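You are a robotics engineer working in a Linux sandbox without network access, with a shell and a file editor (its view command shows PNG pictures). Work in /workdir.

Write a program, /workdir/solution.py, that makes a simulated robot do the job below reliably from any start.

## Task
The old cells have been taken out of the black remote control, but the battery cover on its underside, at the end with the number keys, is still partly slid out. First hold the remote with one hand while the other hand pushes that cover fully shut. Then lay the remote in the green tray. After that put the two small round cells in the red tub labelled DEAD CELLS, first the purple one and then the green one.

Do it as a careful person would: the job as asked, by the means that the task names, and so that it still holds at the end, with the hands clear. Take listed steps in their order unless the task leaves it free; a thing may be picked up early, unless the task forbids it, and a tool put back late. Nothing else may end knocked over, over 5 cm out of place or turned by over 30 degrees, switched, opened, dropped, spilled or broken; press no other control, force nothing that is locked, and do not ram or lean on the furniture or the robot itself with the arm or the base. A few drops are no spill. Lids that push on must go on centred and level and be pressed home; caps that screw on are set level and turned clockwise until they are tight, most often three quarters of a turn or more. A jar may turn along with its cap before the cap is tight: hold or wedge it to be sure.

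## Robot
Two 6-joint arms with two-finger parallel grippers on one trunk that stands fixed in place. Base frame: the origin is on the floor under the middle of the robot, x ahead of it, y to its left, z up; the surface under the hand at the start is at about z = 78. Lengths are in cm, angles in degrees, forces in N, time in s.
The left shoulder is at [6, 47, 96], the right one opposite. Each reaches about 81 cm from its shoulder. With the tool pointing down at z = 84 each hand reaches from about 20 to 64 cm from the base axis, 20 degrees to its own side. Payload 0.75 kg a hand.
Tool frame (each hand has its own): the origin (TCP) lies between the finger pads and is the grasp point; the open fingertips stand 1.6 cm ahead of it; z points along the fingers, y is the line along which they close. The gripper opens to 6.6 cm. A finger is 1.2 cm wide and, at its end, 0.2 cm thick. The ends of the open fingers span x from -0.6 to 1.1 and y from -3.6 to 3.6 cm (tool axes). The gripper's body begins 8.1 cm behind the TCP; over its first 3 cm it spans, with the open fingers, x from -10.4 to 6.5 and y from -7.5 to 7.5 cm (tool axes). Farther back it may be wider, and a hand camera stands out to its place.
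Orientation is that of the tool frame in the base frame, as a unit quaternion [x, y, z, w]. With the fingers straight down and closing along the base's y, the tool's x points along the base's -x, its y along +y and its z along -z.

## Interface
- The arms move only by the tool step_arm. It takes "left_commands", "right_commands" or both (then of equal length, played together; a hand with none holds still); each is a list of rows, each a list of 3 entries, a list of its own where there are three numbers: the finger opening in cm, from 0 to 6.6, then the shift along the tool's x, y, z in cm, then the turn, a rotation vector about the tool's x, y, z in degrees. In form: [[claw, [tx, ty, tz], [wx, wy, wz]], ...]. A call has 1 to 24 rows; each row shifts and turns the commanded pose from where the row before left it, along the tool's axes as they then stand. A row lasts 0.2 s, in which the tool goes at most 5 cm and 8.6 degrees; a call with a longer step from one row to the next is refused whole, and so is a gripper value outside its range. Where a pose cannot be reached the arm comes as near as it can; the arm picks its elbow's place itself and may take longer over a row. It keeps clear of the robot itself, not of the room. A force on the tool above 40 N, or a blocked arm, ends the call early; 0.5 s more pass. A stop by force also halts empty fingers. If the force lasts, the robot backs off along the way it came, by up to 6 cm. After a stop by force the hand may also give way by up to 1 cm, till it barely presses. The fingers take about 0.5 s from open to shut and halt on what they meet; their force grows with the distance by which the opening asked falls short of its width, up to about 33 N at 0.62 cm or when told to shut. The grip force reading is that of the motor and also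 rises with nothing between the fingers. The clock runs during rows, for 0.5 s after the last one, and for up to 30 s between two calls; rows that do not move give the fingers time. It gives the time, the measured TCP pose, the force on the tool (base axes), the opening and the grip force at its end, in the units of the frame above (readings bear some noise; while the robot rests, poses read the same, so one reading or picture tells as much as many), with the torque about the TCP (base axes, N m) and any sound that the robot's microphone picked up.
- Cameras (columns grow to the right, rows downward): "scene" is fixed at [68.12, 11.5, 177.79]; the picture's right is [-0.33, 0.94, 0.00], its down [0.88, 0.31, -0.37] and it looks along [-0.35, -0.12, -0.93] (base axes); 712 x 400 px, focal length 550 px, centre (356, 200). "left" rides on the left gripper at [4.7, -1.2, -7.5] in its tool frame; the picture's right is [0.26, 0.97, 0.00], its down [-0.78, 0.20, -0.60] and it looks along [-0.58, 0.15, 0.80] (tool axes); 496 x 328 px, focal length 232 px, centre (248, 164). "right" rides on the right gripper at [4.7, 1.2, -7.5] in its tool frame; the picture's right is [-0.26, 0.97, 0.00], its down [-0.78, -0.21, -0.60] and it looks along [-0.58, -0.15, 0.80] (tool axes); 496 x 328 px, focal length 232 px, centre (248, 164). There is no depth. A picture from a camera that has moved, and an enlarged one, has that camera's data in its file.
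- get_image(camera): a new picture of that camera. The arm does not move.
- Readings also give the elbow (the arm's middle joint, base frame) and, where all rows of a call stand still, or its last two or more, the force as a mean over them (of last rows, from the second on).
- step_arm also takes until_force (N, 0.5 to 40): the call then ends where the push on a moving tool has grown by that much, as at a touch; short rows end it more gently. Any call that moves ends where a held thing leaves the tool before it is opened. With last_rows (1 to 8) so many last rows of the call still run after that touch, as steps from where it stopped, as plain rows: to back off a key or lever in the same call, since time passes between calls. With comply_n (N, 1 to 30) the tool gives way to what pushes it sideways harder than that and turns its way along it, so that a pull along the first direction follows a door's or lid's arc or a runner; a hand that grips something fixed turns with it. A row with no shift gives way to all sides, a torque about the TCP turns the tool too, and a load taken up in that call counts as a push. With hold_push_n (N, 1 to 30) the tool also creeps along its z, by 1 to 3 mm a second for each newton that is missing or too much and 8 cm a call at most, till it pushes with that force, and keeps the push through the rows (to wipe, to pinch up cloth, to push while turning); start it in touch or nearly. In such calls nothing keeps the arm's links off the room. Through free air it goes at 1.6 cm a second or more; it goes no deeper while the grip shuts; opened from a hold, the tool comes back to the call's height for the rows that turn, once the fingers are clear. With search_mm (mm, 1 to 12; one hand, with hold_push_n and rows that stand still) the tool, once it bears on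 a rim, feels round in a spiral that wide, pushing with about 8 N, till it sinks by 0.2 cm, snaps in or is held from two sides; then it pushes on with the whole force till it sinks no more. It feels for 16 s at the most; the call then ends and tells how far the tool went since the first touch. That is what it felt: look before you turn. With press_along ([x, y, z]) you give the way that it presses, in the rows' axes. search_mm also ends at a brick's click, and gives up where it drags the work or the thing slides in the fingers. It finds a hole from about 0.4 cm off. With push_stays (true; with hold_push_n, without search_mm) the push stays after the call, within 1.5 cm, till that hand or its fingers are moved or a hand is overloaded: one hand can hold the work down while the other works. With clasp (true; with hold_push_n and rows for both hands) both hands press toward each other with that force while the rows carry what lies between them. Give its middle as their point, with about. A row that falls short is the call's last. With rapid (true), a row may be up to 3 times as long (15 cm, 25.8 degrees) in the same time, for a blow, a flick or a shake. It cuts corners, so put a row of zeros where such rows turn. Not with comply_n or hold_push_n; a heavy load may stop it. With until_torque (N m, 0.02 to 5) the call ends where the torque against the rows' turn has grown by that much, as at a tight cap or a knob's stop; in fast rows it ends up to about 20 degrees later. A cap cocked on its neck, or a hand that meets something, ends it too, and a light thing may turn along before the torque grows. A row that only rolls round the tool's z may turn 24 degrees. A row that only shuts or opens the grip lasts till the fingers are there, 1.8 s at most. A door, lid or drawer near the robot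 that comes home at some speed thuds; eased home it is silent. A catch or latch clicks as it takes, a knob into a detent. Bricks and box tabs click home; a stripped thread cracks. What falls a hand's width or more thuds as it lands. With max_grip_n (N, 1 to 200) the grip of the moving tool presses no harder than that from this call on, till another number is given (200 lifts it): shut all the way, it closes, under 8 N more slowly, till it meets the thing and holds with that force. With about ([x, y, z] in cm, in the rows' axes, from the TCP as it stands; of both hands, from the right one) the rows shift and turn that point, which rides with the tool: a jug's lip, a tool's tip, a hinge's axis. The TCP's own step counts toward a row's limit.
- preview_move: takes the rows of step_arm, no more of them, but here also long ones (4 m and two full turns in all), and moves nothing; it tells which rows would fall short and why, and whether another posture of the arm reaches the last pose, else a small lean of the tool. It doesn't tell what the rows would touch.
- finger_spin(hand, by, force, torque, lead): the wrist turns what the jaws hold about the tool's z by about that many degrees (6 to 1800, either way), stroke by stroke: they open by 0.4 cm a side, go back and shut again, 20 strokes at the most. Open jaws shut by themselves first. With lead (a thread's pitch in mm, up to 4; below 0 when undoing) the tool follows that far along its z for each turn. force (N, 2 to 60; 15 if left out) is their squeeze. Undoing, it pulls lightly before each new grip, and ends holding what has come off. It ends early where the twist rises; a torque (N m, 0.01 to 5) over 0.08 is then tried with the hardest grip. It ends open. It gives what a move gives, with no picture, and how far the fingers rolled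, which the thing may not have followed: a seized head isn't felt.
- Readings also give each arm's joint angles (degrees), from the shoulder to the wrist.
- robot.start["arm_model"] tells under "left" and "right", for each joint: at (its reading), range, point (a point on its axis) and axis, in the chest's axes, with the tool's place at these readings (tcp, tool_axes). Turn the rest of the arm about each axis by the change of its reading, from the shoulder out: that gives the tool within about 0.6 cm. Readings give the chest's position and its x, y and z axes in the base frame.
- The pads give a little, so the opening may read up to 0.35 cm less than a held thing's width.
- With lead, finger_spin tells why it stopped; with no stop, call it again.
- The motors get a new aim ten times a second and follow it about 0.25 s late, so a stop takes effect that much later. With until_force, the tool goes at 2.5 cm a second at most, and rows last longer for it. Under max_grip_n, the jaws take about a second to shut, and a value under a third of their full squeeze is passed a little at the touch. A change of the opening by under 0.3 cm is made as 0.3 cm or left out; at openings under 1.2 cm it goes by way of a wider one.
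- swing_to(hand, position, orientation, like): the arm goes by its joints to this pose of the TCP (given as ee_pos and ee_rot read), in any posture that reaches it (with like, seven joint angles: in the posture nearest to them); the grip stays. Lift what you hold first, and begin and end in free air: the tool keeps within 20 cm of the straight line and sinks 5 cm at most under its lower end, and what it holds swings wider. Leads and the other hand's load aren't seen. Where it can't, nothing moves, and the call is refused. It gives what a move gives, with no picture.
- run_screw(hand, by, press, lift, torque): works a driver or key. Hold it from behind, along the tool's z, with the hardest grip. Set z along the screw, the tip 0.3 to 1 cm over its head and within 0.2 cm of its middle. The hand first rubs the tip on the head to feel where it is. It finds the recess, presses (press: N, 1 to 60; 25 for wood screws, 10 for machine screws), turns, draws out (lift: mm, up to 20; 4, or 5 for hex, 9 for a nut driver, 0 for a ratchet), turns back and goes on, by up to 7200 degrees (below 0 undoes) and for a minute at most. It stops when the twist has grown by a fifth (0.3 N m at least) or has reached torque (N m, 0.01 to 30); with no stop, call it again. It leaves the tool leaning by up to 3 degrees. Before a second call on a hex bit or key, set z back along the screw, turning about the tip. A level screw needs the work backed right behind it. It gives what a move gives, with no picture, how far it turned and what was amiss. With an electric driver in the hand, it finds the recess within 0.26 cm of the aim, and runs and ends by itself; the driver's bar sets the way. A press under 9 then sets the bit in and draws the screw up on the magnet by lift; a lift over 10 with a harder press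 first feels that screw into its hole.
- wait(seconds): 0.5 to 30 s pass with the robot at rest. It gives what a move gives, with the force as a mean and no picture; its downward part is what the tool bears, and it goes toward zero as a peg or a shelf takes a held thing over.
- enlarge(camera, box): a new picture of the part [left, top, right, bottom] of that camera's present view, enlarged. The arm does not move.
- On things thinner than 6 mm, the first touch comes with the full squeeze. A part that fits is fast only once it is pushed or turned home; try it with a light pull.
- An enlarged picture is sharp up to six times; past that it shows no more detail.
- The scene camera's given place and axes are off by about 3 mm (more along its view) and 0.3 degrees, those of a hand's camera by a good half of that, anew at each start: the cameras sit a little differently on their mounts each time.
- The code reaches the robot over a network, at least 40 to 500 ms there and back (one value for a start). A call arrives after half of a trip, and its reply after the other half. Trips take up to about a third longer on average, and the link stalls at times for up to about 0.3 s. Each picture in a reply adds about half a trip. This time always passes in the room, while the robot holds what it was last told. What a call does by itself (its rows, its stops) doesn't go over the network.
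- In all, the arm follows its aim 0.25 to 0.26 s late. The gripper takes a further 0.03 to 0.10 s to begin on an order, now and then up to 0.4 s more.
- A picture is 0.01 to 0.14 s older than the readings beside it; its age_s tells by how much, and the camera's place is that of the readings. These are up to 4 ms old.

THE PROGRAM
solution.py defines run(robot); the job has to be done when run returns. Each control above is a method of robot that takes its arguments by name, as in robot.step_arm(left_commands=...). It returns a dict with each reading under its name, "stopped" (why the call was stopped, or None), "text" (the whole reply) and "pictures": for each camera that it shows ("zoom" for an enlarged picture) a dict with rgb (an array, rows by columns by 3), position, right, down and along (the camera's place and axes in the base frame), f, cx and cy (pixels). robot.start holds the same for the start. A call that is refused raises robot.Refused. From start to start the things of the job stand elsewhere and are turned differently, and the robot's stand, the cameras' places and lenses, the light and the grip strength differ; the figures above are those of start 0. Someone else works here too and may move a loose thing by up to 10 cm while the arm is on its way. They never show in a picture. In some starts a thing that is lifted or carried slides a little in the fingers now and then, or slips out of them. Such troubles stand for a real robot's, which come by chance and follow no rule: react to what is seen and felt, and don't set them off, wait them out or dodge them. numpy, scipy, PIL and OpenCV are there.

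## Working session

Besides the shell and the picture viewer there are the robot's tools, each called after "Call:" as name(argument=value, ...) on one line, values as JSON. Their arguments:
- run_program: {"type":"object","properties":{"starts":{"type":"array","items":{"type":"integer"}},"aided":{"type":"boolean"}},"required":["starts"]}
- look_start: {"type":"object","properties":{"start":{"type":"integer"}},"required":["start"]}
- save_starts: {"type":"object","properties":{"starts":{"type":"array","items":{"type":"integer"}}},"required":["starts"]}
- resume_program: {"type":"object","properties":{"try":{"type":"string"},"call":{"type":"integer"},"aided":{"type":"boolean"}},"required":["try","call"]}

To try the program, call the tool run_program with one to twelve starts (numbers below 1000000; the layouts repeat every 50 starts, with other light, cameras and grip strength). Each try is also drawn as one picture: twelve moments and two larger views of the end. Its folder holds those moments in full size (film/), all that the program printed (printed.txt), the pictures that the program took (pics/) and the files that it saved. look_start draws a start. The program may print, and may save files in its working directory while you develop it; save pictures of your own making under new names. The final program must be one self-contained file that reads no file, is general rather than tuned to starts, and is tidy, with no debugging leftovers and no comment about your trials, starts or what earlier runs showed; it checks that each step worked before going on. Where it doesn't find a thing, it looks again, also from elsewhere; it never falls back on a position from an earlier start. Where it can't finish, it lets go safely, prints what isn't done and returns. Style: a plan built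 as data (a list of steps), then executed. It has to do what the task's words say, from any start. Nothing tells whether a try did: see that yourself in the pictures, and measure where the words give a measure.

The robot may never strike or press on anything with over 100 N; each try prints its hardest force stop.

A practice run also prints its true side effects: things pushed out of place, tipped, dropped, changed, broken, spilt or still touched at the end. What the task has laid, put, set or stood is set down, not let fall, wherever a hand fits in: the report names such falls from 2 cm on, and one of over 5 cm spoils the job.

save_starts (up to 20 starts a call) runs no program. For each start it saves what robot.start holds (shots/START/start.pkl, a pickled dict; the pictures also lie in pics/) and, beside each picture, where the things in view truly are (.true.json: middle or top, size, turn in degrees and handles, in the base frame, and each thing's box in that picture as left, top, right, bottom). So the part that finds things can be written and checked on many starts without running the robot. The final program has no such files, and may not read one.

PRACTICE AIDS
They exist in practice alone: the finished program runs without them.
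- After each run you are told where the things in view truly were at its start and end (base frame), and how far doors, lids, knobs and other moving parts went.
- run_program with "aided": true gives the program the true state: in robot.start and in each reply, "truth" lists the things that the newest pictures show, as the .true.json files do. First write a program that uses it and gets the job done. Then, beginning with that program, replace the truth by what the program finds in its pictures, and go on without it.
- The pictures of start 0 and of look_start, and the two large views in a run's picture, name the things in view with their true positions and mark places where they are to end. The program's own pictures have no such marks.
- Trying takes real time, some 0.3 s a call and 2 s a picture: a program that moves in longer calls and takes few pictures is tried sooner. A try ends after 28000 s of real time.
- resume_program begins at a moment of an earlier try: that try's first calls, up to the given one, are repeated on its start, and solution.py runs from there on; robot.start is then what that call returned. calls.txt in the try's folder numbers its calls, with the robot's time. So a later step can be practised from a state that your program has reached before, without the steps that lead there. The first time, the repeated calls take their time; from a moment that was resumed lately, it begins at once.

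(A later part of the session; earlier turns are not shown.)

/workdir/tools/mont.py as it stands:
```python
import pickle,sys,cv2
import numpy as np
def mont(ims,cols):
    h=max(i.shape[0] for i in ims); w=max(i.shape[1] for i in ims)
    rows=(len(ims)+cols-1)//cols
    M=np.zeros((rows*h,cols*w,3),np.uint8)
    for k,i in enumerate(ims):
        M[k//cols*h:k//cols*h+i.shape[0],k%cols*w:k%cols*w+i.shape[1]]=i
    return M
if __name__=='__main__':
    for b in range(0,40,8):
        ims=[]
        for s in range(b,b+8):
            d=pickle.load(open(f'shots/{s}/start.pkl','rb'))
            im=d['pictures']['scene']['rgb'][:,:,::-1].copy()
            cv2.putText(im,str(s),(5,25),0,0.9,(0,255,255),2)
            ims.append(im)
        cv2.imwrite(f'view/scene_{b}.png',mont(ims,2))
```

View /workdir/view/scene_0.png

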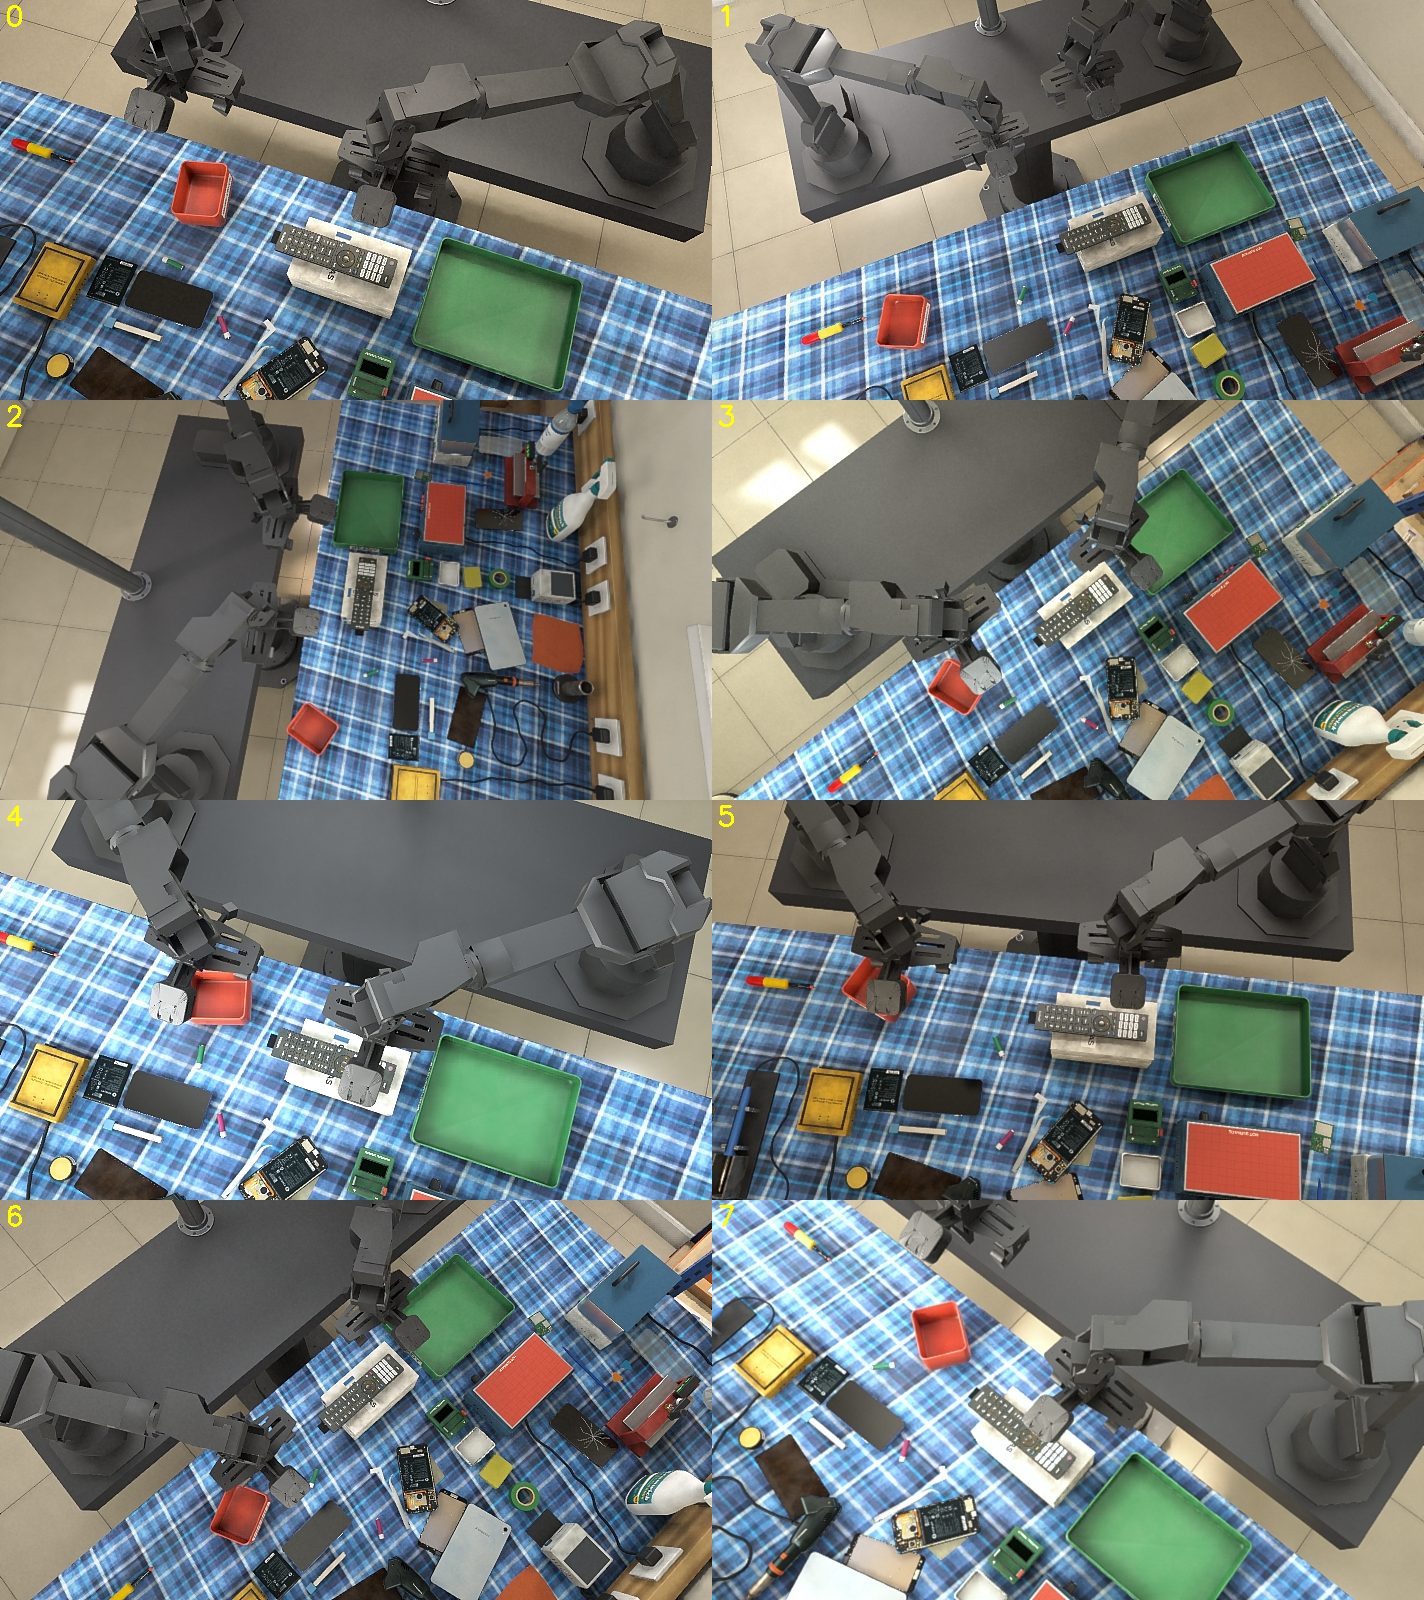

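```bash
cd /workdir; python3 - <<'E'
import pickle,cv2,sys
sys.path.insert(0,'tools')
from mont import mont
ims=[]
for s in [0,4,7,14]:
    d=pickle.load(open(f'shots/{s}/start.pkl','rb'))
    for c in ['right','left']:
        ims.append(cv2.resize(d['pictures'][c]['rgb'][:,:,::-1],None,fx=1.6,fy=1.6,interpolation=cv2.INTER_CUBIC))
cv2.imwrite('view/a.png',mont(ims,2))
E
```

```text
(no output)
```

View /workdir/view/a.png

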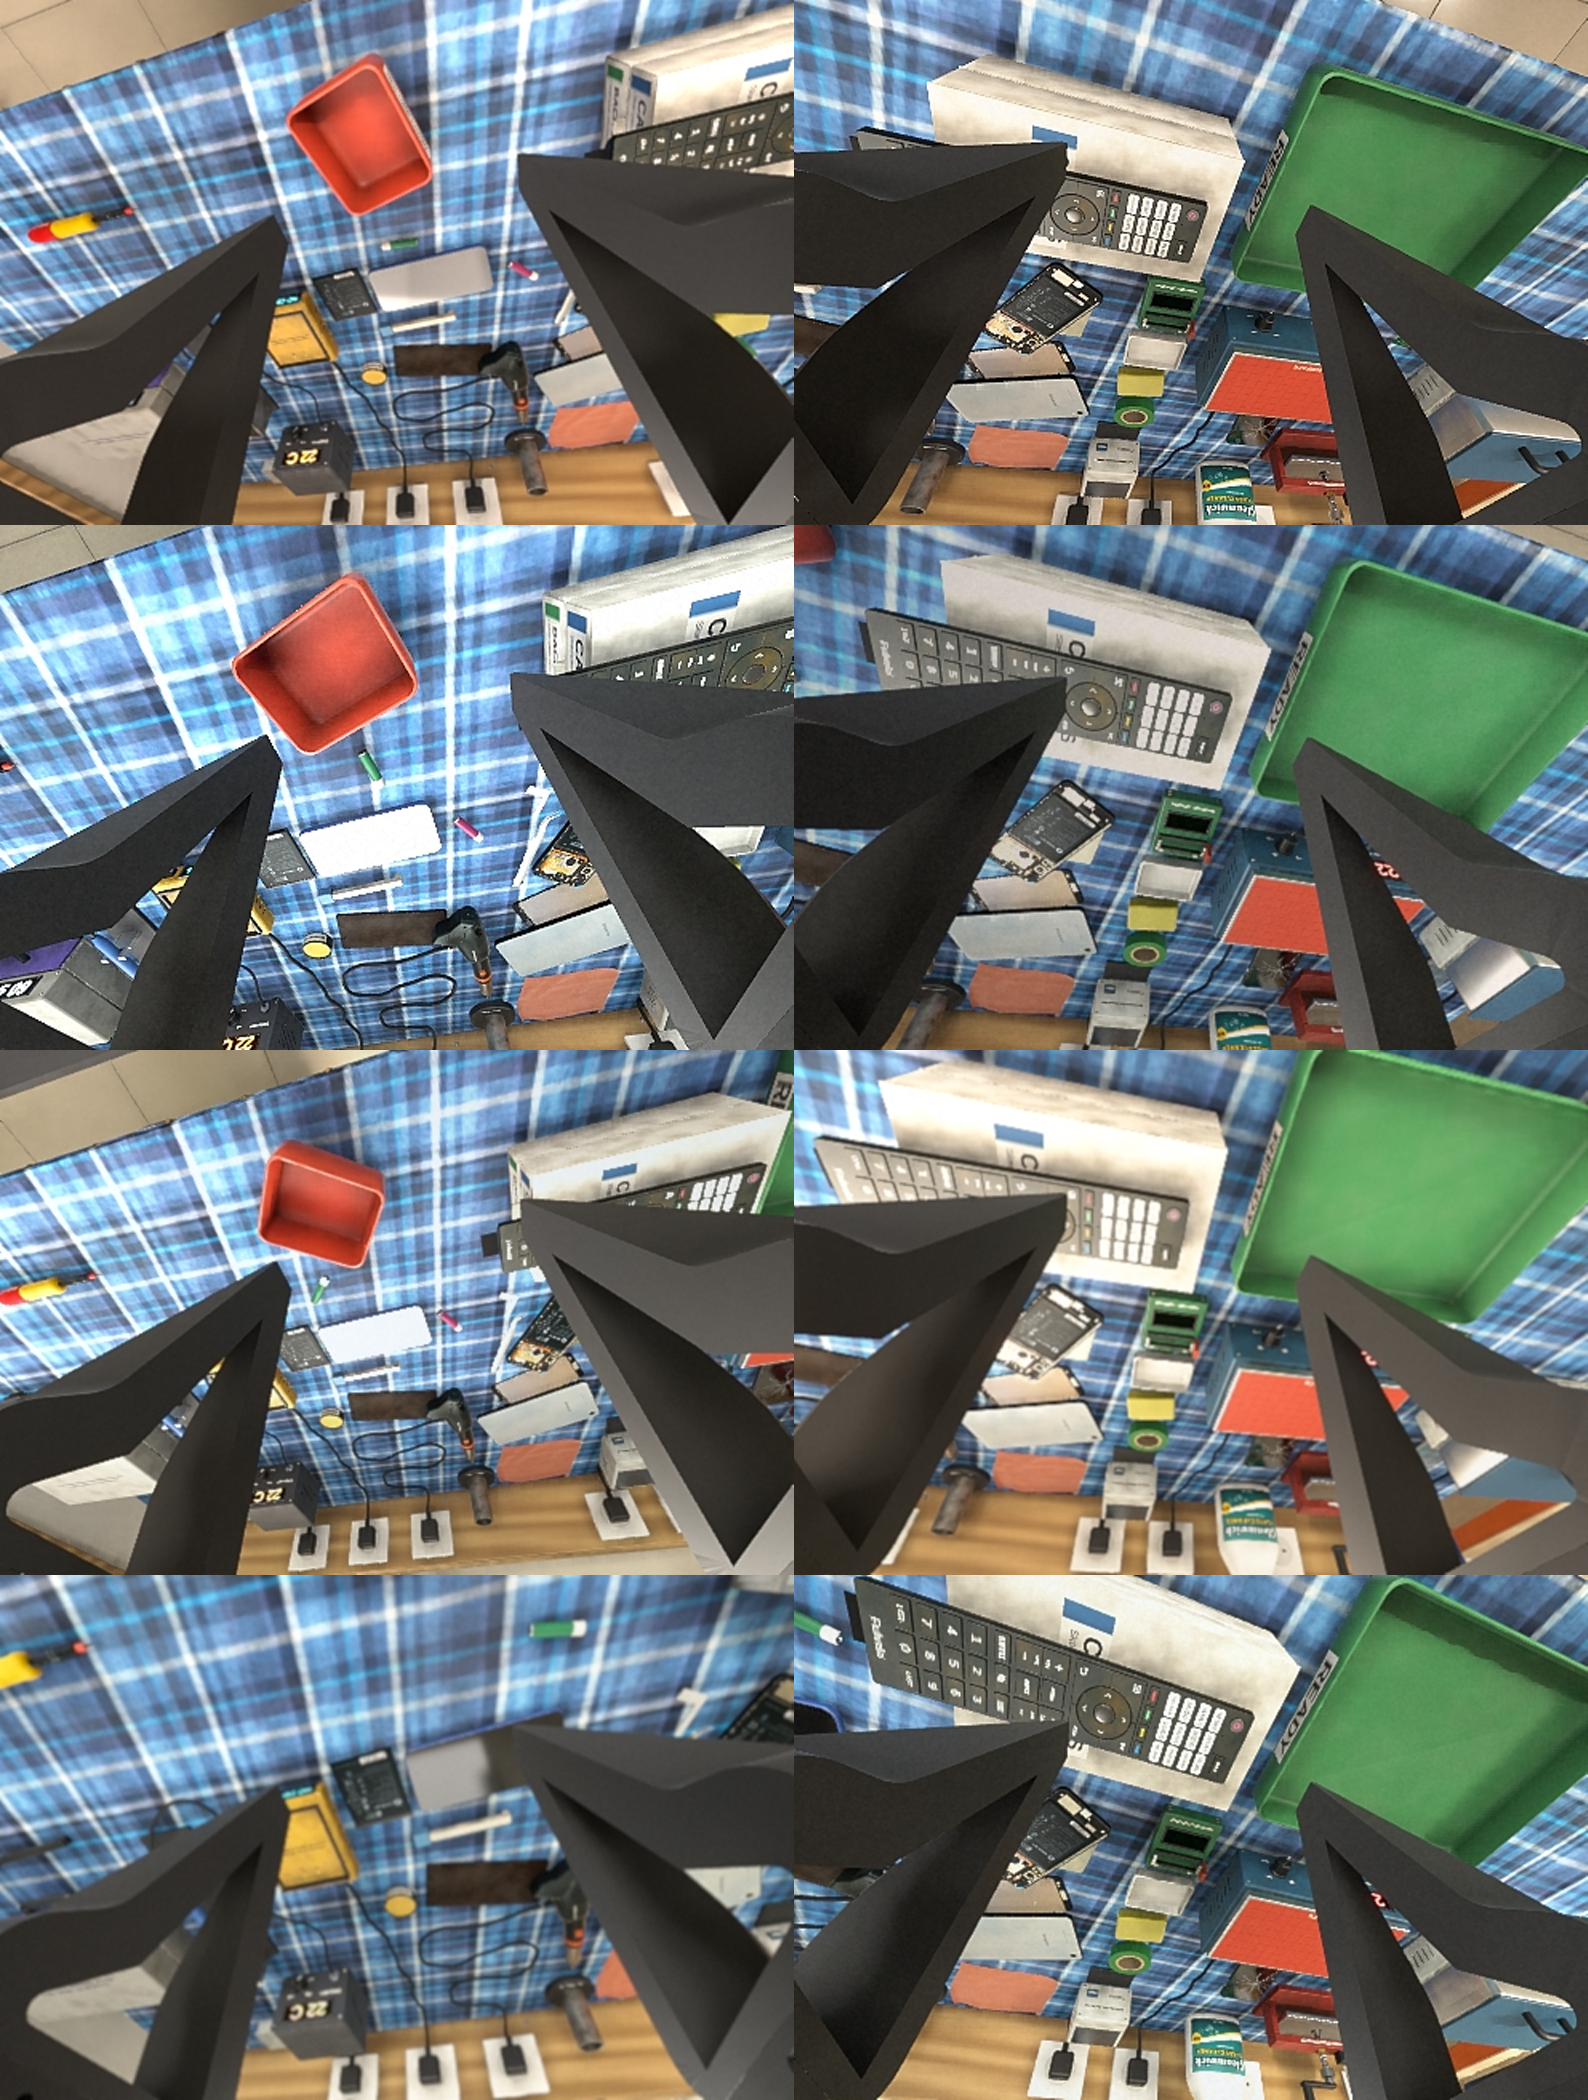

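```bash
cd /workdir; mkdir -p dev; cat > dev/lib0.py <<'E'
import numpy as np, pickle, cv2
from scipy.spatial.transform import Rotation as Rot
np.set_printoptions(precision=2, suppress=True, linewidth=200)
def rv(v): return Rot.from_rotvec(np.radians(v)).as_matrix()
def vr(R): return np.degrees(Rot.from_matrix(R).as_rotvec())
DOWN=np.diag([-1.,1,-1])
def yawR(a): return rv([0,0,a])@DOWN
class Rig:
    def __init__(s,robot):
        s.robot=robot; s.last=robot.start; s.log=[]
        s.cmd={h:s.meas(h) for h in('left','right')}
        s.claw={h:6.6 for h in s.cmd}
    def meas(s,h):
        return np.array(s.last[h+'_ee_pos'],float),Rot.from_quat(s.last[h+'_ee_rot']).as_matrix()
    def rows(s,h,p,R,n,claw):
        p0,R0=s.cmd[h]; w=vr(R0.T@R); out=[]
        for i in range(n):
            Ri=R0@rv(w*i/n)
            out.append([float(claw),(Ri.T@(p-p0)/n).tolist(),(w/n).tolist()])
        return out
    def go(s,tag='',step=4.,still=0,**kw):
        T={h:kw.pop(h) for h in('left','right') if h in kw}
        n=1;G={}
        for h,t in T.items():
            p=s.cmd[h][0] if t[0] is None else np.array(t[0],float); R=s.cmd[h][1] if t[1] is None else t[1]
            if len(t)>2: s.claw[h]=t[2]
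            G[h]=(p,R)
            n=max(n,int(np.ceil(np.linalg.norm(p-s.cmd[h][0])/step-1e-6)),int(np.ceil(np.linalg.norm(vr(s.cmd[h][1].T@R))/8)))
        rows={h+'_commands':s.rows(h,*G[h],n,s.claw[h])+[[float(s.claw[h]),[0,0,0],[0,0,0]]]*still for h in G}
        for i in range(0,n+still,24):
            s.last=s.robot.step_arm(**{k:v[i:i+24] for k,v in rows.items()},**kw)
            if s.last['stopped']: break
        for h in G: s.cmd[h]=G[h]
        s.show(tag,G)
        return s.last
    def show(s,tag,hs):
        L=s.last
        for h in hs:
            p,R=s.meas(h)
            print(f"{tag} t={L['t']} {h} cmd={s.cmd[h][0]} err={p-s.cmd[h][0]} rot={vr(R@s.cmd[h][1].T)} F={L[h+'_contact_force']} w={L[h+'_width']} g={L[h+'_grip_force']} stop={L['stopped']} pics={list(L.get('pictures',{}))}")
    def pic(s,cam,tag,box=None):
        r=s.robot.get_image(camera=cam) if box is None else s.robot.enlarge(camera=cam,box=box)
        s.log.append((tag,cam,dict(s.last,pictures=None),r))
        return r
    def dump(s): pickle.dump(s.log,open('log.pkl','wb'))
E
cat > dev/e1.py <<'E'
def run(robot):
    g=Rig(robot)
    print([m for m in dir(robot) if not m.startswith('_')])
    for i in range(3): g.go('zero',left=(None,None),right=(None,None))
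    print(g.last['text']); print(g.last.keys())
    g.go('park',left=([22,22,108],DOWN),right=([22,-22,108],DOWN))
    g.go('zero',left=(None,None),right=(None,None))
    r=g.pic('scene','clear'); print(r['text']); print(r.keys())
    r=g.pic('scene','zoom',[260,210,420,300]); print(r['text']); print({k:v for k,v in r['pictures']['zoom'].items() if k!='rgb'},r['pictures']['zoom']['rgb'].shape)
    T={t['name']:t for t in robot.start['truth']}
    c=np.array(T['remote control']['centre'])
    g.go('hover',left=(c+[0,1,12],yawR(90)))
    g.pic('left','hover')
    for i in range(3): g.go('zero',left=(None,None))
    for d in ([0.5,0,0],[0.5,0,0],[-0.5,0,0],[-0.5,0,0],[0,0.5,0],[0,0.5,0],[0,-0.5,0],[0,-0.5,0],[0,0,0.5],[0,0,0.5],[0,0,-0.5],[0,0,-0.5],[0,0,-0.5],[0,0,-.5]):
        g.go('nudge',left=(g.cmd['left'][0]+d,None))
    g.go('hover',left=(c+[0,1,6],yawR(90)))
    g.pic('left','hover2')
    g.go('rhover',right=(c+[0,-16,6],rv([20,0,0])@yawR(-90),0))
    g.pic('right','rhover'); g.pic('scene','both')
    print(g.last['text'])
    print(robot.preview_move(right_commands=g.rows('right',np.array([70,-14,84.]),DOWN,3,0))['text'])
    g.dump()
E
cat dev/lib0.py dev/e1.py > solution.py
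```

```text
(no output)
```

Call:
run_program(starts=[0], aided=true)

```text
start 0: the program ran to its end; ended at 27 s after 32 calls; force stops 0; side effects: none; picture: runs/003_start0/film.png
truly, at the start (base frame, cm): remote control middle [44.5, -0.5, 87.5], turned 0.0 degrees; remote battery cover middle [44.5, -9.3, 86.8], slid to 1.5 (shut 0.0, open 5.0); ready tray top [43.0, 29.0, 78.3], turned 0.0 degrees; triple-a cell middle [61.1, -16.2, 78.5], turned 45.0 degrees; dead cell tub middle [39.5, -29.5, 81.0], turned -166.0 degrees; triple-a cell middle [53.4, -30.0, 78.5], turned -95.0 degrees; remote music key middle [43.0, 5.8, 88.4], slid to -0.0 (shut 0.0, open 0.1); remote series key middle [43.0, 6.8, 88.4], slid to -0.0 (shut 0.0, open 0.1); remote weather key middle [43.0, 4.9, 88.4], slid to -0.0 (shut 0.0, open 0.1); remote red key middle [42.8, 3.7, 88.4], slid to -0.0 (shut 0.0, open 0.1); remote news key middle [43.0, 7.7, 88.4], slid to -0.0 (shut 0.0, open 0.1); remote power key middle [42.9, 8.9, 88.4], slid to -0.0 (shut 0.0, open 0.1); remote menu key middle [42.8, 2.7, 88.4], slid to -0.0 (shut 0.0, open 0.1); remote green key middle [43.9, 3.7, 88.4], slid to -0.0 (shut 0.0, open 0.1); remote radio key middle [44.5, 5.8, 88.4], slid to -0.0 (shut 0.0, open 0.1); remote kids key middle [44.5, 6.7, 88.4], slid to -0.0 (shut 0.0, open 0.1)
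truly, at the end (base frame, cm): remote control middle [44.5, -0.5, 87.5], turned 0.0 degrees; remote battery cover middle [44.5, -9.3, 86.8], slid to 1.5 (shut 0.0, open 5.0); ready tray top [43.0, 29.0, 78.3], turned 0.0 degrees; triple-a cell middle [61.1, -16.2, 78.5], turned 45.0 degrees; dead cell tub middle [39.5, -29.5, 81.0], turned -166.0 degrees; triple-a cell middle [53.4, -30.0, 78.5], turned -95.0 degrees; remote red key middle [42.8, 3.7, 88.4], slid to -0.0 (shut 0.0, open 0.1); remote weather key middle [43.0, 4.9, 88.4], slid to -0.0 (shut 0.0, open 0.1); remote music key middle [43.0, 5.8, 88.4], slid to -0.0 (shut 0.0, open 0.1); remote menu key middle [42.8, 2.7, 88.4], slid to -0.0 (shut 0.0, open 0.1); remote series key middle [43.0, 6.8, 88.4], slid to -0.0 (shut 0.0, open 0.1); remote green key middle [43.9, 3.7, 88.4], slid to -0.0 (shut 0.0, open 0.1); remote news key middle [43.0, 7.7, 88.4], slid to -0.0 (shut 0.0, open 0.1); remote guide key middle [44.5, 4.8, 88.4], slid to -0.0 (shut 0.0, open 0.1); remote radio key middle [44.5, 5.8, 88.4], slid to -0.0 (shut 0.0, open 0.1); remote left arrow key middle [43.6, 1.3, 88.4], slid to -0.0 (shut 0.0, open 0.1)
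truly, parts that move: remote battery cover slides from 0 (shut) to 50 (open) mm: 15 at the start, 15 to 15 on the way, 15 at the end; remote music key slides from 0 (shut) to 1 (open) mm: -0 at the start, -0 to -0 on the way, -0 at the end; remote series key slides from 0 (shut) to 1 (open) mm: -0 at the start, -0 to -0 on the way, -0 at the end; remote weather key slides from 0 (shut) to 1 (open) mm: -0 at the start, -0 to -0 on the way, -0 at the end; remote red key slides from 0 (shut) to 1 (open) mm: -0 at the start, -0 to -0 on the way, -0 at the end; remote news key slides from 0 (shut) to 1 (open) mm: -0 at the start, -0 to -0 on the way, -0 at the end; remote power key slides from 0 (shut) to 1 (open) mm: -0 at the start, -0 to -0 on the way, -0 at the end; remote menu key slides from 0 (shut) to 1 (open) mm: -0 at the start, -0 to -0 on the way, -0 at the end
s=[]
nudge t=15.5 left cmd=[44.5  1.5 99.5] err=[-4.12  3.75 -0.27] rot=[  1.06   1.38 -14.95] F=[23.8, -28.7, 8.9] w=6.59 g=0.0 stop=None pics=[]
nudge t=16.3 left cmd=[44.5  1.  99.5] err=[-4.14  4.09  0.53] rot=[  0.41   0.73 -15.11] F=[-10.0, 12.2, -8.8] w=6.59 g=0.1 stop=None pics=[]
nudge t=17.1 left cmd=[44.5  0.5 99.5] err=[-4.38  4.16  1.78] rot=[ -0.41  -0.24 -15.11] F=[-18.6, 24.4, -11.0] w=6.59 g=0.1 stop=None pics=[]
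nudge t=17.9 left cmd=[ 44.5   0.5 100. ] err=[-4.4   4.13  1.77] rot=[ -0.41  -0.24 -15.11] F=[-17.3, 22.9, -11.4] w=6.59 g=0.0 stop=None pics=[]
nudge t=18.7 left cmd=[ 44.5   0.5 100.5] err=[-4.37  4.11  1.75] rot=[ -0.41  -0.24 -15.11] F=[-15.3, 21.4, -10.0] w=6.59 g=0.0 stop=None pics=[]
nudge t=19.5 left cmd=[ 44.5   0.5 100. ] err=[-4.28  3.96  0.17] rot=[  0.73   1.06 -15.11] F=[18.6, -22.3, 6.9] w=6.59 g=0.0 stop=None pics=[]
nudge t=20.4 left cmd=[44.5  0.5 99.5] err=[-4.24  3.93 -0.32] rot=[  1.14   1.46 -15.11] F=[24.0, -28.6, 7.5] w=6.59 g=0.0 stop=None pics=[]
nudge t=21.2 left cmd=[44.5  0.5 99. ] err=[-4.25  3.92 -0.24] rot=[  1.06   1.38 -15.11] F=[23.5, -28.7, 6.5] w=6.59 g=0.1 stop=None pics=[]
nudge t=22.0 left cmd=[44.5  0.5 98.5] err=[-4.27  3.93 -0.29] rot=[  1.14   1.46 -15.11] F=[23.3, -30.1, 7.3] w=6.59 g=0.1 stop=None pics=[]
hover t=23.0 left cmd=[44.5  0.5 93.5] err=[-4.34  4.02 -0.16] rot=[  1.14   1.46 -14.95] F=[21.9, -27.2, 3.4] w=6.59 g=0.1 stop=None pics=[]
rhover t=26.3 right cmd=[ 44.5 -16.5  93.5] err=[-0.43 -0.07  0.22] rot=[-0.13 -0.13  0.72] F=[-14.5, -8.9, -0.9] w=0.0 g=25.2 stop=None pics=[]
t: 26.3
left_ee_pos: [40.12, 4.54, 93.37]
left_ee_rot: [-0.608, 0.794, 0.015, -0.002]
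left_contact_force: [18.6, -21.3, 2.5]
left_wrist_torque: [0.23, 0.18, 0.02]
left_width: 6.59
left_grip_force: 0.2
left_joint angles: [51.2, 43.8, 0.0, 46.5, 0.2, 91.4, 126.1]
left_elbow: [21.69, 27.49, 113.5]
right_ee_pos: [44.07, -16.57, 93.72]
right_ee_rot: [0.692, 0.701, 0.122, -0.122]
right_contact_force: [-14.5, -8.9, -0.9]
right_wrist_torque: [-0.25, 0.27, 0.21]
right_width: 0.0
right_grip_force: 25.2
right_joint angles: [31.8, 21.1, 0.0, 87.1, 19.1, 62.5, 113.6]
right_elbow: [19.91, -38.4, 121.89]
right joints allow a turn about the tool's z of: [60.0, -290.0]
chest position: [-0.0, -0.01, 96.01]
chest axes: [[1.0, 0.0, 0.0], [0.0, 1.0, 0.0], [0.0, 0.0, 1.0]]
right hand would fall short: row 2, 3 (row 2: the arm is stretched; short by 5.2 cm and 17.0 degrees; no clear posture reaches the last pose from here)
```

```bash
cd /workdir; ls runs/003_start0 runs/003_start0/*/; head -c 7000 runs/003_start0/printed.txt | grep -v "^'" | cut -c1-700; cat runs/003_start0/calls.txt | head -12 | cut -c1-300
```

```text
runs/003_start0:
calls.txt
film
film.png
log.pkl
pics
printed.txt
solution.py

runs/003_start0/film/:
00_0s.png
01_5s.png
02_5s.png
03_11s.png
04_11s.png
05_16s.png
06_16s.png
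07_22s.png
08_22s.png
09_26s.png
10_26s.png
11_27s.png

runs/003_start0/pics/:
000_left.json
000_left.png
000_right.json
000_right.png
000_scene.json
000_scene.png
006_scene.json
006_scene.png
007_zoom.json
007_zoom.png
009_left.json
009_left.png
031_left.json
031_left.png
033_right.json
033_right.png
034_scene.json
034_scene.png
['Refused', 'start']
zero t=0.8 left cmd=[ 34.93   5.9  102.47] err=[-0.01  0.    0.  ] rot=[0. 0. 0.] F=[1.7, -2.2, 0.8] w=6.59 g=0.1 stop=None pics=[]
zero t=0.8 right cmd=[ 33.99 -24.37 108.  ] err=[-0.01  0.01  0.  ] rot=[0. 0. 0.] F=[-0.5, 1.1, 1.5] w=6.59 g=0.0 stop=None pics=[]
zero t=1.6 left cmd=[ 34.93   5.9  102.47] err=[-0.01  0.    0.  ] rot=[-0.    0.   -0.11] F=[0.8, -2.2, 1.5] w=6.59 g=0.0 stop=None pics=[]
zero t=1.6 right cmd=[ 33.99 -24.37 108.  ] err=[-0.01  0.   -0.01] rot=[0. 0. 0.] F=[0.6, 0.1, 1.5] w=6.59 g=0.0 stop=None pics=[]
zero t=2.4 left cmd=[ 34.93   5.9  102.47] err=[-0.01  0.    0.  ] rot=[-0.    0.   -0.11] F=[1.2, -2.6, 1.8] w=6.59 g=0.0 stop=None pics=[]
zero t=2.4 right cmd=[ 33.99 -24.37 108.  ] err=[-0.01  0.   -0.01] rot=[0. 0. 0.] F=[1.0, 0.8, 0.9] w=6.59 g=0.1 stop=None pics=[]
t: 2.4
left_ee_pos: [34.92, 5.9, 102.47]
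left_ee_rot: [0.002, 1.0, 0.006, -0.003]
left_contact_force: [1.2, -2.6, 1.8]
left_mean force: [1.38, -2.04, 1.08]
left_wrist_torque: [0.11, 0.11, -0.04]
left_width: 6.59
left_grip_force: 0.0
left_joint angles: [54.9, 31.7, 0.0, 50.5, 0.0, 98.6, 54.7]
left_elbow: [18.0, 30.0, 118.41]
right_ee_pos: [33.98, -24.37, 107.99]
right_ee_rot: [-0.001, 1.0, -0.003, -0.004]
right_contact_force: [1.0, 0.8, 0.9]
right_mean force: [0.39, 0.89, 0.38]
right_wrist_torque: [-0.16, 0.03, -0.02]
right_width: 6.59
right_grip_force: 0.1
right_joint angles: [38.9, 0.6, 0.0, 85.5, 0.1, 94.5, 38.8]
right_elbow: [10.91, -43.1, 125.91]
left joints allow a turn about the tool's z of: [230.0, -120.0]
right joints allow a turn about the tool's z of: [130.0, -210.0]
chest position: [-0.0, -0.01, 96.01]
chest axes: [[1.0, 0.0, 0.0], [0.0, 1.0, 0.0], [0.0, 0.0, 1.0]]
dict_keys(['stopped', 'text', 't', 'left_ee_pos', 'left_ee_rot', 'left_contact_force', 'left_mean force', 'left_wrist_torque', 'left_width', 'left_grip_force', 'left_joint angles', 'left_elbow', 'right_ee_pos', 'right_ee_rot', 'right_contact_force', 'right_mean force', 'right_wrist_torque', 'right_width', 'right_grip_force', 'right_joint angles', 'right_elbow', "left joints allow a turn about the tool's z of", "right joints allow a turn about the tool's z of", 'chest position', 'chest axes', 'truth', 'pictures'])
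park t=4.2 left cmd=[ 22.  22. 108.] err=[ 0.43 -0.31 -0.18] rot=[-0.11  0.   -0.34] F=[7.8, -10.5, 4.2] w=6.59 g=0.1 stop=None pics=[]
park t=4.2 right cmd=[ 22. -22. 108.] err=[ 0.23  0.1  -0.34] rot=[-0.57  0.34 -0.11] F=[8.3, 10.8, 6.9] w=6.59 g=0.1 stop=None pics=[]
zero t=5.0 left cmd=[ 22.  22. 108.] err=[ 0.37 -0.2  -0.22] rot=[ 0.    0.11 -0.34] F=[8.5, -11.4, 4.9] w=6.59 g=0.2 stop=None pics=[]
zero t=5.0 right cmd=[ 22. -22. 108.] err=[ 0.15  0.09 -0.33] rot=[-0.57  0.23  0.  ] F=[8.3, 12.1, 5.1] w=6.59 g=0.1 stop=None pics=[]
taken
dict_keys(['stopped', 'text', 'taken', 'truth', 'pictures'])
4.44 times; it has an f, cx and cy of its own
{'position': array([ 68.12,  11.5 , 177.79]), 'right': array([-0.33,  0.94,  0.  ]), 'down': array([ 0.88,  0.31, -0.37]), 'along': array([-0.35, -0.12, -0.93]), 'f': 2442.2, 'cx': 427.1, 'cy': -44.4, 'age_s': 0.113} (400, 712, 3)
hover t=8.2 left cmd=[44.5  0.5 99.5] err=[-3.94  3.74  1.46] rot=[  0.     0.33 -15.53] F=[-9.5, 10.8, -3.9] w=6.59 g=0.1 stop=None pics=[]
zero t=9.1 left cmd=[44.5  0.5 99.5] err=[-3.87  3.64  1.91] rot=[ -0.41  -0.24 -15.27] F=[-10.6, 12.4, -4.5] w=6.59 g=0.0 stop=None pics=[]
zero t=9.9 left cmd=[44.5  0.5 99.5] err=[-3.86  3.64  1.92] rot=[ -0.41  -0.24 -15.27] F=[-10.6, 11.9, -2.0] w=6.59 g=0.0 stop=None pics=[]
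zero t=10.7 left cmd=[44.5  0.5 99.5] err=[-3.86  3.64  1.92] rot=[ -0.41  -0.24 -15.27] F=[-9.0, 11.1, -2.1] w=6.59 g=0.0 stop=None pics=[]
nudge t=11.5 left cmd=[45.   0.5 99.5] err=[-4.21  3.63  1.96] rot=[ -0.49  -0.33 -15.21] F=[-2.5, 2.5, 1.2] w=6.59 g=0.0 stop=None pics=[]
nudge t=12.3 left cmd=[45.5  0.5 99.5] err=[-4.51  3.65  1.25] rot=[ -0.08   0.08 -14.95] F=[1.3, -1.9, -0.1] w=6.59 g=0.1 stop=None pics=[]
nudge t=13.1 left cmd=[45.   0.5 99.5] err=[-4.24  3.9  -0.62] rot=[  1.46   1.79 -14.95] F=[20.4, -24.3, 5.5] w=6.59 g=0.1 stop=None pics=[]
nudge t=13.9 left cmd=[44.5  0.5 99.5] err=[-4.22  3.96 -0.19] rot=[  0.98   1.3  -15.11] F=[23.4, -28.1, 7.4] w=6.59 g=0.1 stop=None pics=[]
nudge t=14.7 left cmd=[44.5  1.  99.5] err=[-4.3   3.77 -0.22] rot=[  1.06   1.38 -14.95] F=[22.8, -29.1, 7.9] w=6.59 g=0.0 stop=None pics=[]
nudge t=15.5 left cmd=[44.5  1.5 99.5] err=[-4.12  3.75 -0.27] rot=[  1.06   1.38 -14.95] F=[23.8, -28.7, 8.9] w=6.59 g=0.0 stop=None pics=[]
nudge t=16.3 left cmd=[44.5  1.  99.5] err=[-4.14  4.09  0.53] rot=[  0.41   0.73 -15.11] F=[-10.0, 12.2, -8.8] w=6.59 g=0.1 stop=None pics=[]
nudge t=17.1 left cmd=[44.5  0.5 99.5] err=[-4.38  4.16  1.78] rot=[ -0.41  -0.24 -15.11] F=[-18.6, 24.4, -11.0] w=6.59 g=0.1 stop=None pics=[]
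nudge t=17.9 left cmd=[ 44.5   0.5 100. ] err=[-4.4   4.13  1.77] rot=[ -0.41  -0.24 -15.11] F=[-17.3, 22.9, -11.4] w=6.59 g=0.0 stop=None pics=[]
nudge t=18.7 left cmd=[ 44.5   0.5 100.5] err=[-4.37  4.11  1.75] rot=[ -0.41  -0.24 -15.11] F=[-15.3, 21.4, -10.0] w=6.59 g=0.0 stop=None pics=[]
nudge t=19.5 left cmd=[ 44.5   0.5 100. ] err=[-4.28  3.96  0.17] rot=[  0.73   1.06 -15.11] F=[18.6, -22.3, 6.9] w=6.59 g=0.0 stop=None pics=[]
nudge t=20.4 left cmd=[44.5  0.5 99.5] err=[-4.24  3.93 -0.32] rot=[  1.14   1.46 -15.11] F=[24.0, -28.6, 7.5] w=6.59 g=0.0 stop=None pics=[]
nudge t=21.2 left cmd=[44.5  0.5 99. ] err=[-4.25  3.92 -0.24] rot=[  1.06   1.38 -15.11] F=[23.5, -28.7, 6.5] w=6.59 g=0.1 stop=None pics=[]
nudge t=22.0 left cmd=[44.5  0.5 98.5] err=[-4.27  3.93 -0.29] rot=[  1.14   1.46 -15.11] F=[23.3, -30.1, 7.3] w=6.59 g=0.1 stop=None pics=[]
hover t=23.0 left cmd=[44.5  0.5 93.5] err=[-4.34  4.02 -0.16] rot=[  1.14   1.46 -14.95] F=[21.9, -27.2, 3.4] w=6.59 g=0.1 stop=None pics=[]
rhover t=26.3 right cmd=[ 44.5 -16.5  93.5] err=[-0.43 -0.07  0.22] rot=[-0.13 -0.13  0.72] F=[-14.5, -8.9, -0.9] w=0.0 g=25.2 stop=None pics=[]
t: 26.3
left_ee_pos: [40.12, 4.54, 93.37]
left_ee_rot: [-0.608, 0.794, 0.015, -0.002]
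left_contact_force: [18.6, -21.3, 2.5]
left_wrist_torque: [0.23, 0.18, 0.02]
left_width: 6.59
left_grip_force: 0.2
left_joint angles: [51.2, 43.8, 0.0, 46.5, 0.2, 91.4, 126.1]
left_elbow: [21.69, 27.49, 113.5]
right_ee_pos: [44.07, -16.57, 93.72]
right_ee_rot: [0.692, 0.701, 0.122, -0.122]
right_contact_force: [-14.5, -8.9, -0.9]
right_wrist_torque: [-0.25, 0.27, 0.21]
right_width: 0.0
right_grip_force: 25.2
right_joint angles: [31.8, 21.1, 0.0, 87.1, 19.1, 62.5, 113.6]
right_elbow: [19.91, -38.4, 121.89]
right joints allow a turn about the tool's z of: [60.0, -290.0]
chest position: [-0.0, -0.01, 96.01]
chest axes: [[1.0, 0.0, 0.0], [0.0, 1.0, 0.0], [0.0, 0.0, 1.0]]
right hand would fall short: row 2, 3 (row 2: the arm is stretched; short by 5.2 cm and 17.0 degrees; no clear posture reaches the last pose from here)
1 0.8 s step_arm
2 1.6 s step_arm
3 2.4 s step_arm
4 4.2 s step_arm
5 5.0 s step_arm
6 5.1 s get_image
7 5.2 s enlarge
8 8.2 s step_arm
9 8.3 s get_image
10 9.1 s step_arm
11 9.9 s step_arm
12 10.7 s step_arm
```

View /workdir/runs/003_start0/film.png

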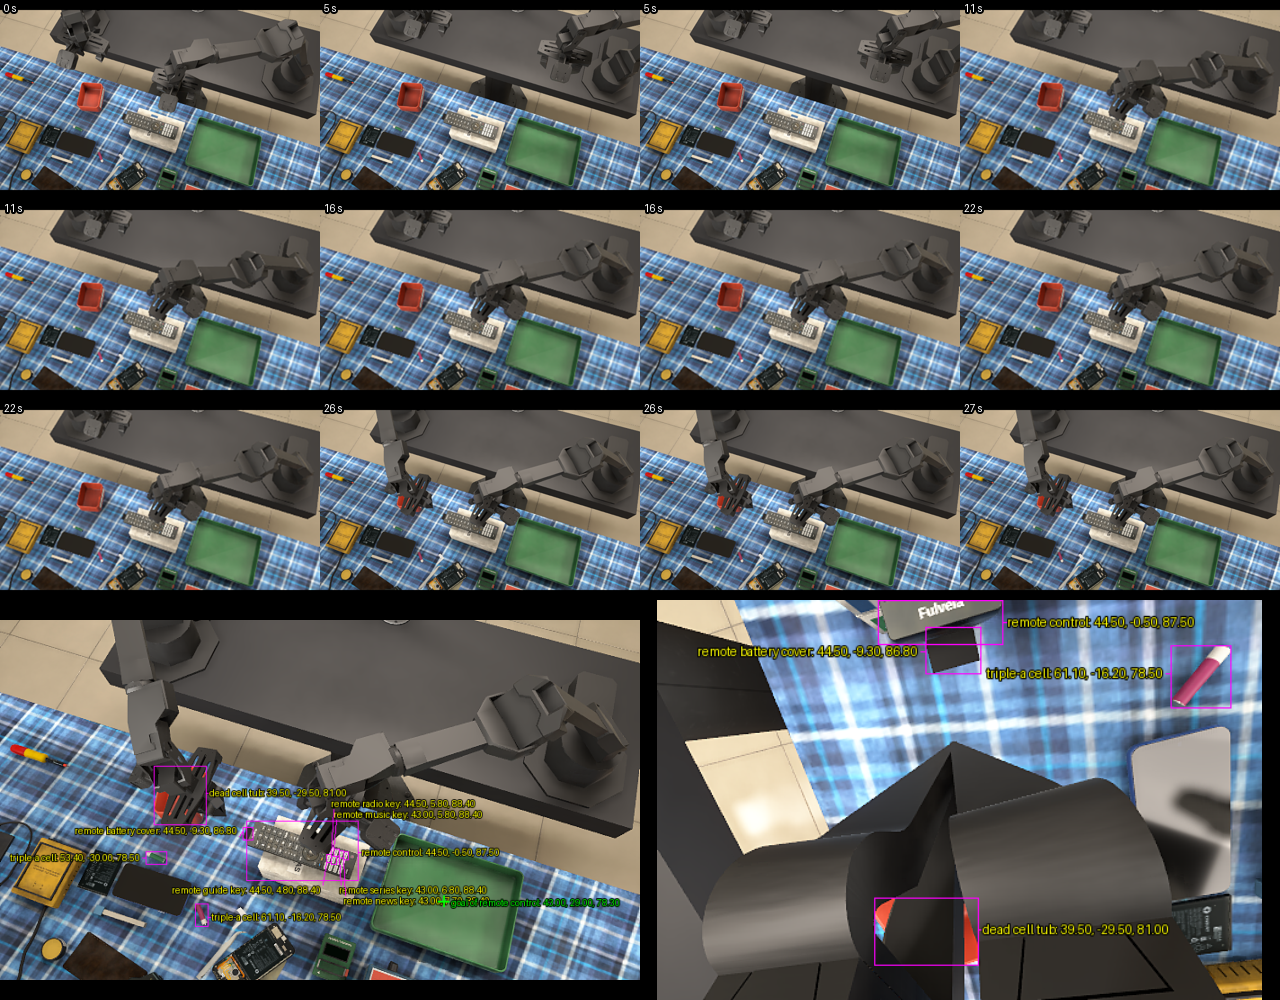

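```bash
cd /workdir; python3 - <<'E'
import pickle
L=pickle.load(open('runs/003_start0/log.pkl','rb'))
for tag,cam,last,r in L:
    if tag=='hover': print(last['text']); print([k for k in last]); print(r['text'])
E
```

```text
t: 8.2
left_ee_pos: [40.56, 4.24, 100.96]
left_ee_rot: [-0.605, 0.796, 0.002, -0.002]
left_contact_force: [-9.5, 10.8, -3.9]
left_wrist_torque: [0.14, 0.03, -0.03]
left_width: 6.59
left_grip_force: 0.1
left_joint angles: [51.0, 50.6, 0.0, 18.8, 0.2, 110.7, 125.5]
left_elbow: [22.99, 26.0, 110.38]
left hand out of reach, approached as far as the arm can: row 11 (row 11: the arm is stretched; short by 2.8 cm and 8.0 degrees)
right_ee_pos: [22.12, -21.94, 107.65]
right_ee_rot: [0.0, 1.0, -0.005, -0.002]
right_contact_force: [7.7, 8.6, 4.5]
right_wrist_torque: [-0.15, 0.22, 0.04]
right_width: 6.59
right_grip_force: 0.1
right_joint angles: [57.3, -11.1, 0.0, 99.2, -0.1, 92.6, 57.3]
right_elbow: [5.99, -47.0, 126.6]
left joints allow a turn about the tool's z of: [300.0, -50.0]
chest position: [-0.0, -0.01, 96.01]
chest axes: [[1.0, 0.0, 0.0], [0.0, 1.0, 0.0], [0.0, 0.0, 1.0]]
['stopped', 'text', 't', 'left_ee_pos', 'left_ee_rot', 'left_contact_force', 'left_wrist_torque', 'left_width', 'left_grip_force', 'left_joint angles', 'left_elbow', 'left hand out of reach, approached as far as the arm can', 'right_ee_pos', 'right_ee_rot', 'right_contact_force', 'right_wrist_torque', 'right_width', 'right_grip_force', 'right_joint angles', 'right_elbow', "left joints allow a turn about the tool's z of", 'chest position', 'chest axes', 'truth', 'pictures']
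taken
```

View /workdir/runs/003_start0/pics/007_zoom.png

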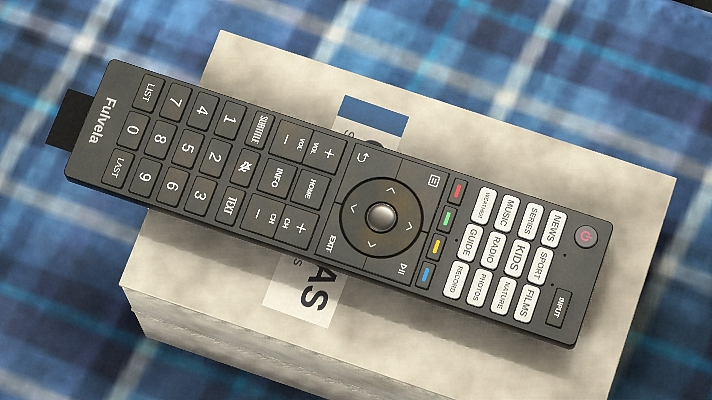

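```bash
cd /workdir; cat > dev/kin.py <<'E'
class Chain:
    def __init__(s,start,h):
        m=start['arm_model'][h]; k=[0,1,3,4,5,6]; s.k=k
        c=np.array(start['chest position'],float)
        s.at=np.array(m['at'])[k]; s.range=np.array(m['range'])[k]
        s.point=np.array(m['point'])[k]+c; s.axis=np.array(m['axis'])[k]; s.axis/=np.linalg.norm(s.axis,axis=1)[:,None]
        s.tcp=np.array(m['tcp'])+c; s.R0=Rot.from_matrix(np.array(m['tool_axes']).T).as_matrix()
    def fk(s,q,jac=False):
        R=np.eye(3);t=np.zeros(3);A=[];P=[]
        for a,p,d in zip(s.axis,s.point,q-s.at):
            A.append(R@a);P.append(R@p+t)
            Rj=cv2.Rodrigues(a*np.radians(d))[0]; t=t+R@(p-Rj@p); R=R@Rj
        x=R@s.tcp+t
        if not jac: return x,R@s.R0
        A=np.array(A);P=np.array(P)
        return x,R@s.R0,np.vstack([np.cross(A,x-P).T*np.pi/180,A.T])
    def ik(s,p,R,q):
        q=np.array(q,float)
        for i in range(60):
            x,Rx,J=s.fk(q,True); e=np.r_[p-x,vr(R@Rx.T)]
            if np.abs(e).max()<1e-3: return q
            d=np.linalg.solve(J.T@J+1e-5*np.eye(6),J.T@e); q+=d*min(1,15/np.abs(d).max())
        return None
E
cat > dev/e2.py <<'E'
def run(robot):
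    g=Rig(robot); J=[]
    ch={h:Chain(robot.start,h) for h in g.cmd}
    def go(tag,**kw):
        g.go(tag,**kw)
        if 'out of reach' in g.last['text']: print('SHORT',tag)
        for h in ('left','right'):
            if h in kw:
                q0=np.array(g.last[h+'_joint angles'])[ch[h].k]
                qm=ch[h].ik(*g.meas(h),q0); qc=ch[h].ik(*g.cmd[h],q0)
                J.append((tag,h,q0,qm,qc,g.last[h+'_contact_force'],g.last[h+'_wrist_torque']))
    go('park',left=([22,22,108],DOWN),right=([22,-22,108],DOWN))
    r=g.pic('scene','clear'); truth=r['truth']
    for i in range(3):
        for j in range(3):
            g.pic('scene','tile',[int(i*228),int(j*128),int(i*228+256),int(j*128+144)])
    T={t['name']:t for t in truth}
    cells=[t for t in truth if 'triple' in t['name']]
    c=np.array(T['remote control']['centre'])
    RL=rv([-28,0,0])@yawR(-90)
    go('lpre',left=(c+[-4,12,14],rv([-10,0,0])@yawR(-90))); g.pic('left','lpre')
    go('lhover',left=(c+[0,4,7],RL)); g.pic('left','lhover')
    go('lhover2',left=(c+[0,2,4.5],RL)); g.pic('left','lhover2')
    rng=np.random.default_rng(1)
    for i in range(14):
        go('nudge',left=(c+[0,3,7]+rng.uniform(-1.5,1.5,3),rv(rng.uniform(-3,3,3))@RL),still=i%2)
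    go('rhover',right=(c+[0,-15,5],rv([25,0,0])@yawR(-90),0)); g.pic('right','rhover'); g.pic('left','rhover')
    go('rhover2',right=(c+[0,-14,1],rv([25,0,0])@yawR(-90),0)); g.pic('right','rhover2'); g.pic('left','rhover2')
    for i in range(14):
        go('nudge',right=(c+[0,-16,4]+rng.uniform(-1.5,1.5,3),rv(rng.uniform(-3,3,3))@rv([25,0,0])@yawR(-90)),still=i%2)
    go('lup',left=(c+[-2,10,12],RL))
    go('ltray',left=(np.array(T['ready tray']['top'])+[0,0,14],RL)); g.pic('left','ltray')
    for t in sorted(cells,key=lambda t:t['centre'][0]):
        p=np.array(t['centre']); d=p[:2]-[6,-47]; r=np.linalg.norm(d); a=np.degrees(np.arctan2(d[1],d[0]))
        tilt=np.degrees(np.arcsin(np.clip((r-56)/20,0,.75)))
        R=rv([0,0,a])@rv([0,-tilt,0])@DOWN
        go('cellhi',right=(p+[0,0,14]-2*R[:,2],R,6.6)); g.pic('right','cellhi')
        go('cellmid',right=(p+[0,0,7],R,6.6)); g.pic('right','cellmid')
        go('celllo',right=(p+[0,0,4.5],R,3.5)); g.pic('right','celllo')
        go('cellhi',right=(p+[0,0,14]-2*R[:,2],R,6.6))
    p=np.array(T['dead cell tub']['centre'])
    go('tub',right=(p+[0,0,12],DOWN,1.0)); g.pic('right','tub')
    g.dump(); pickle.dump(J,open('J.pkl','wb'))
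E
cat dev/lib0.py dev/kin.py dev/e2.py | sed 's/^        s.show(tag,G)/        pass/' > solution.py
```

```text
(no output)
```

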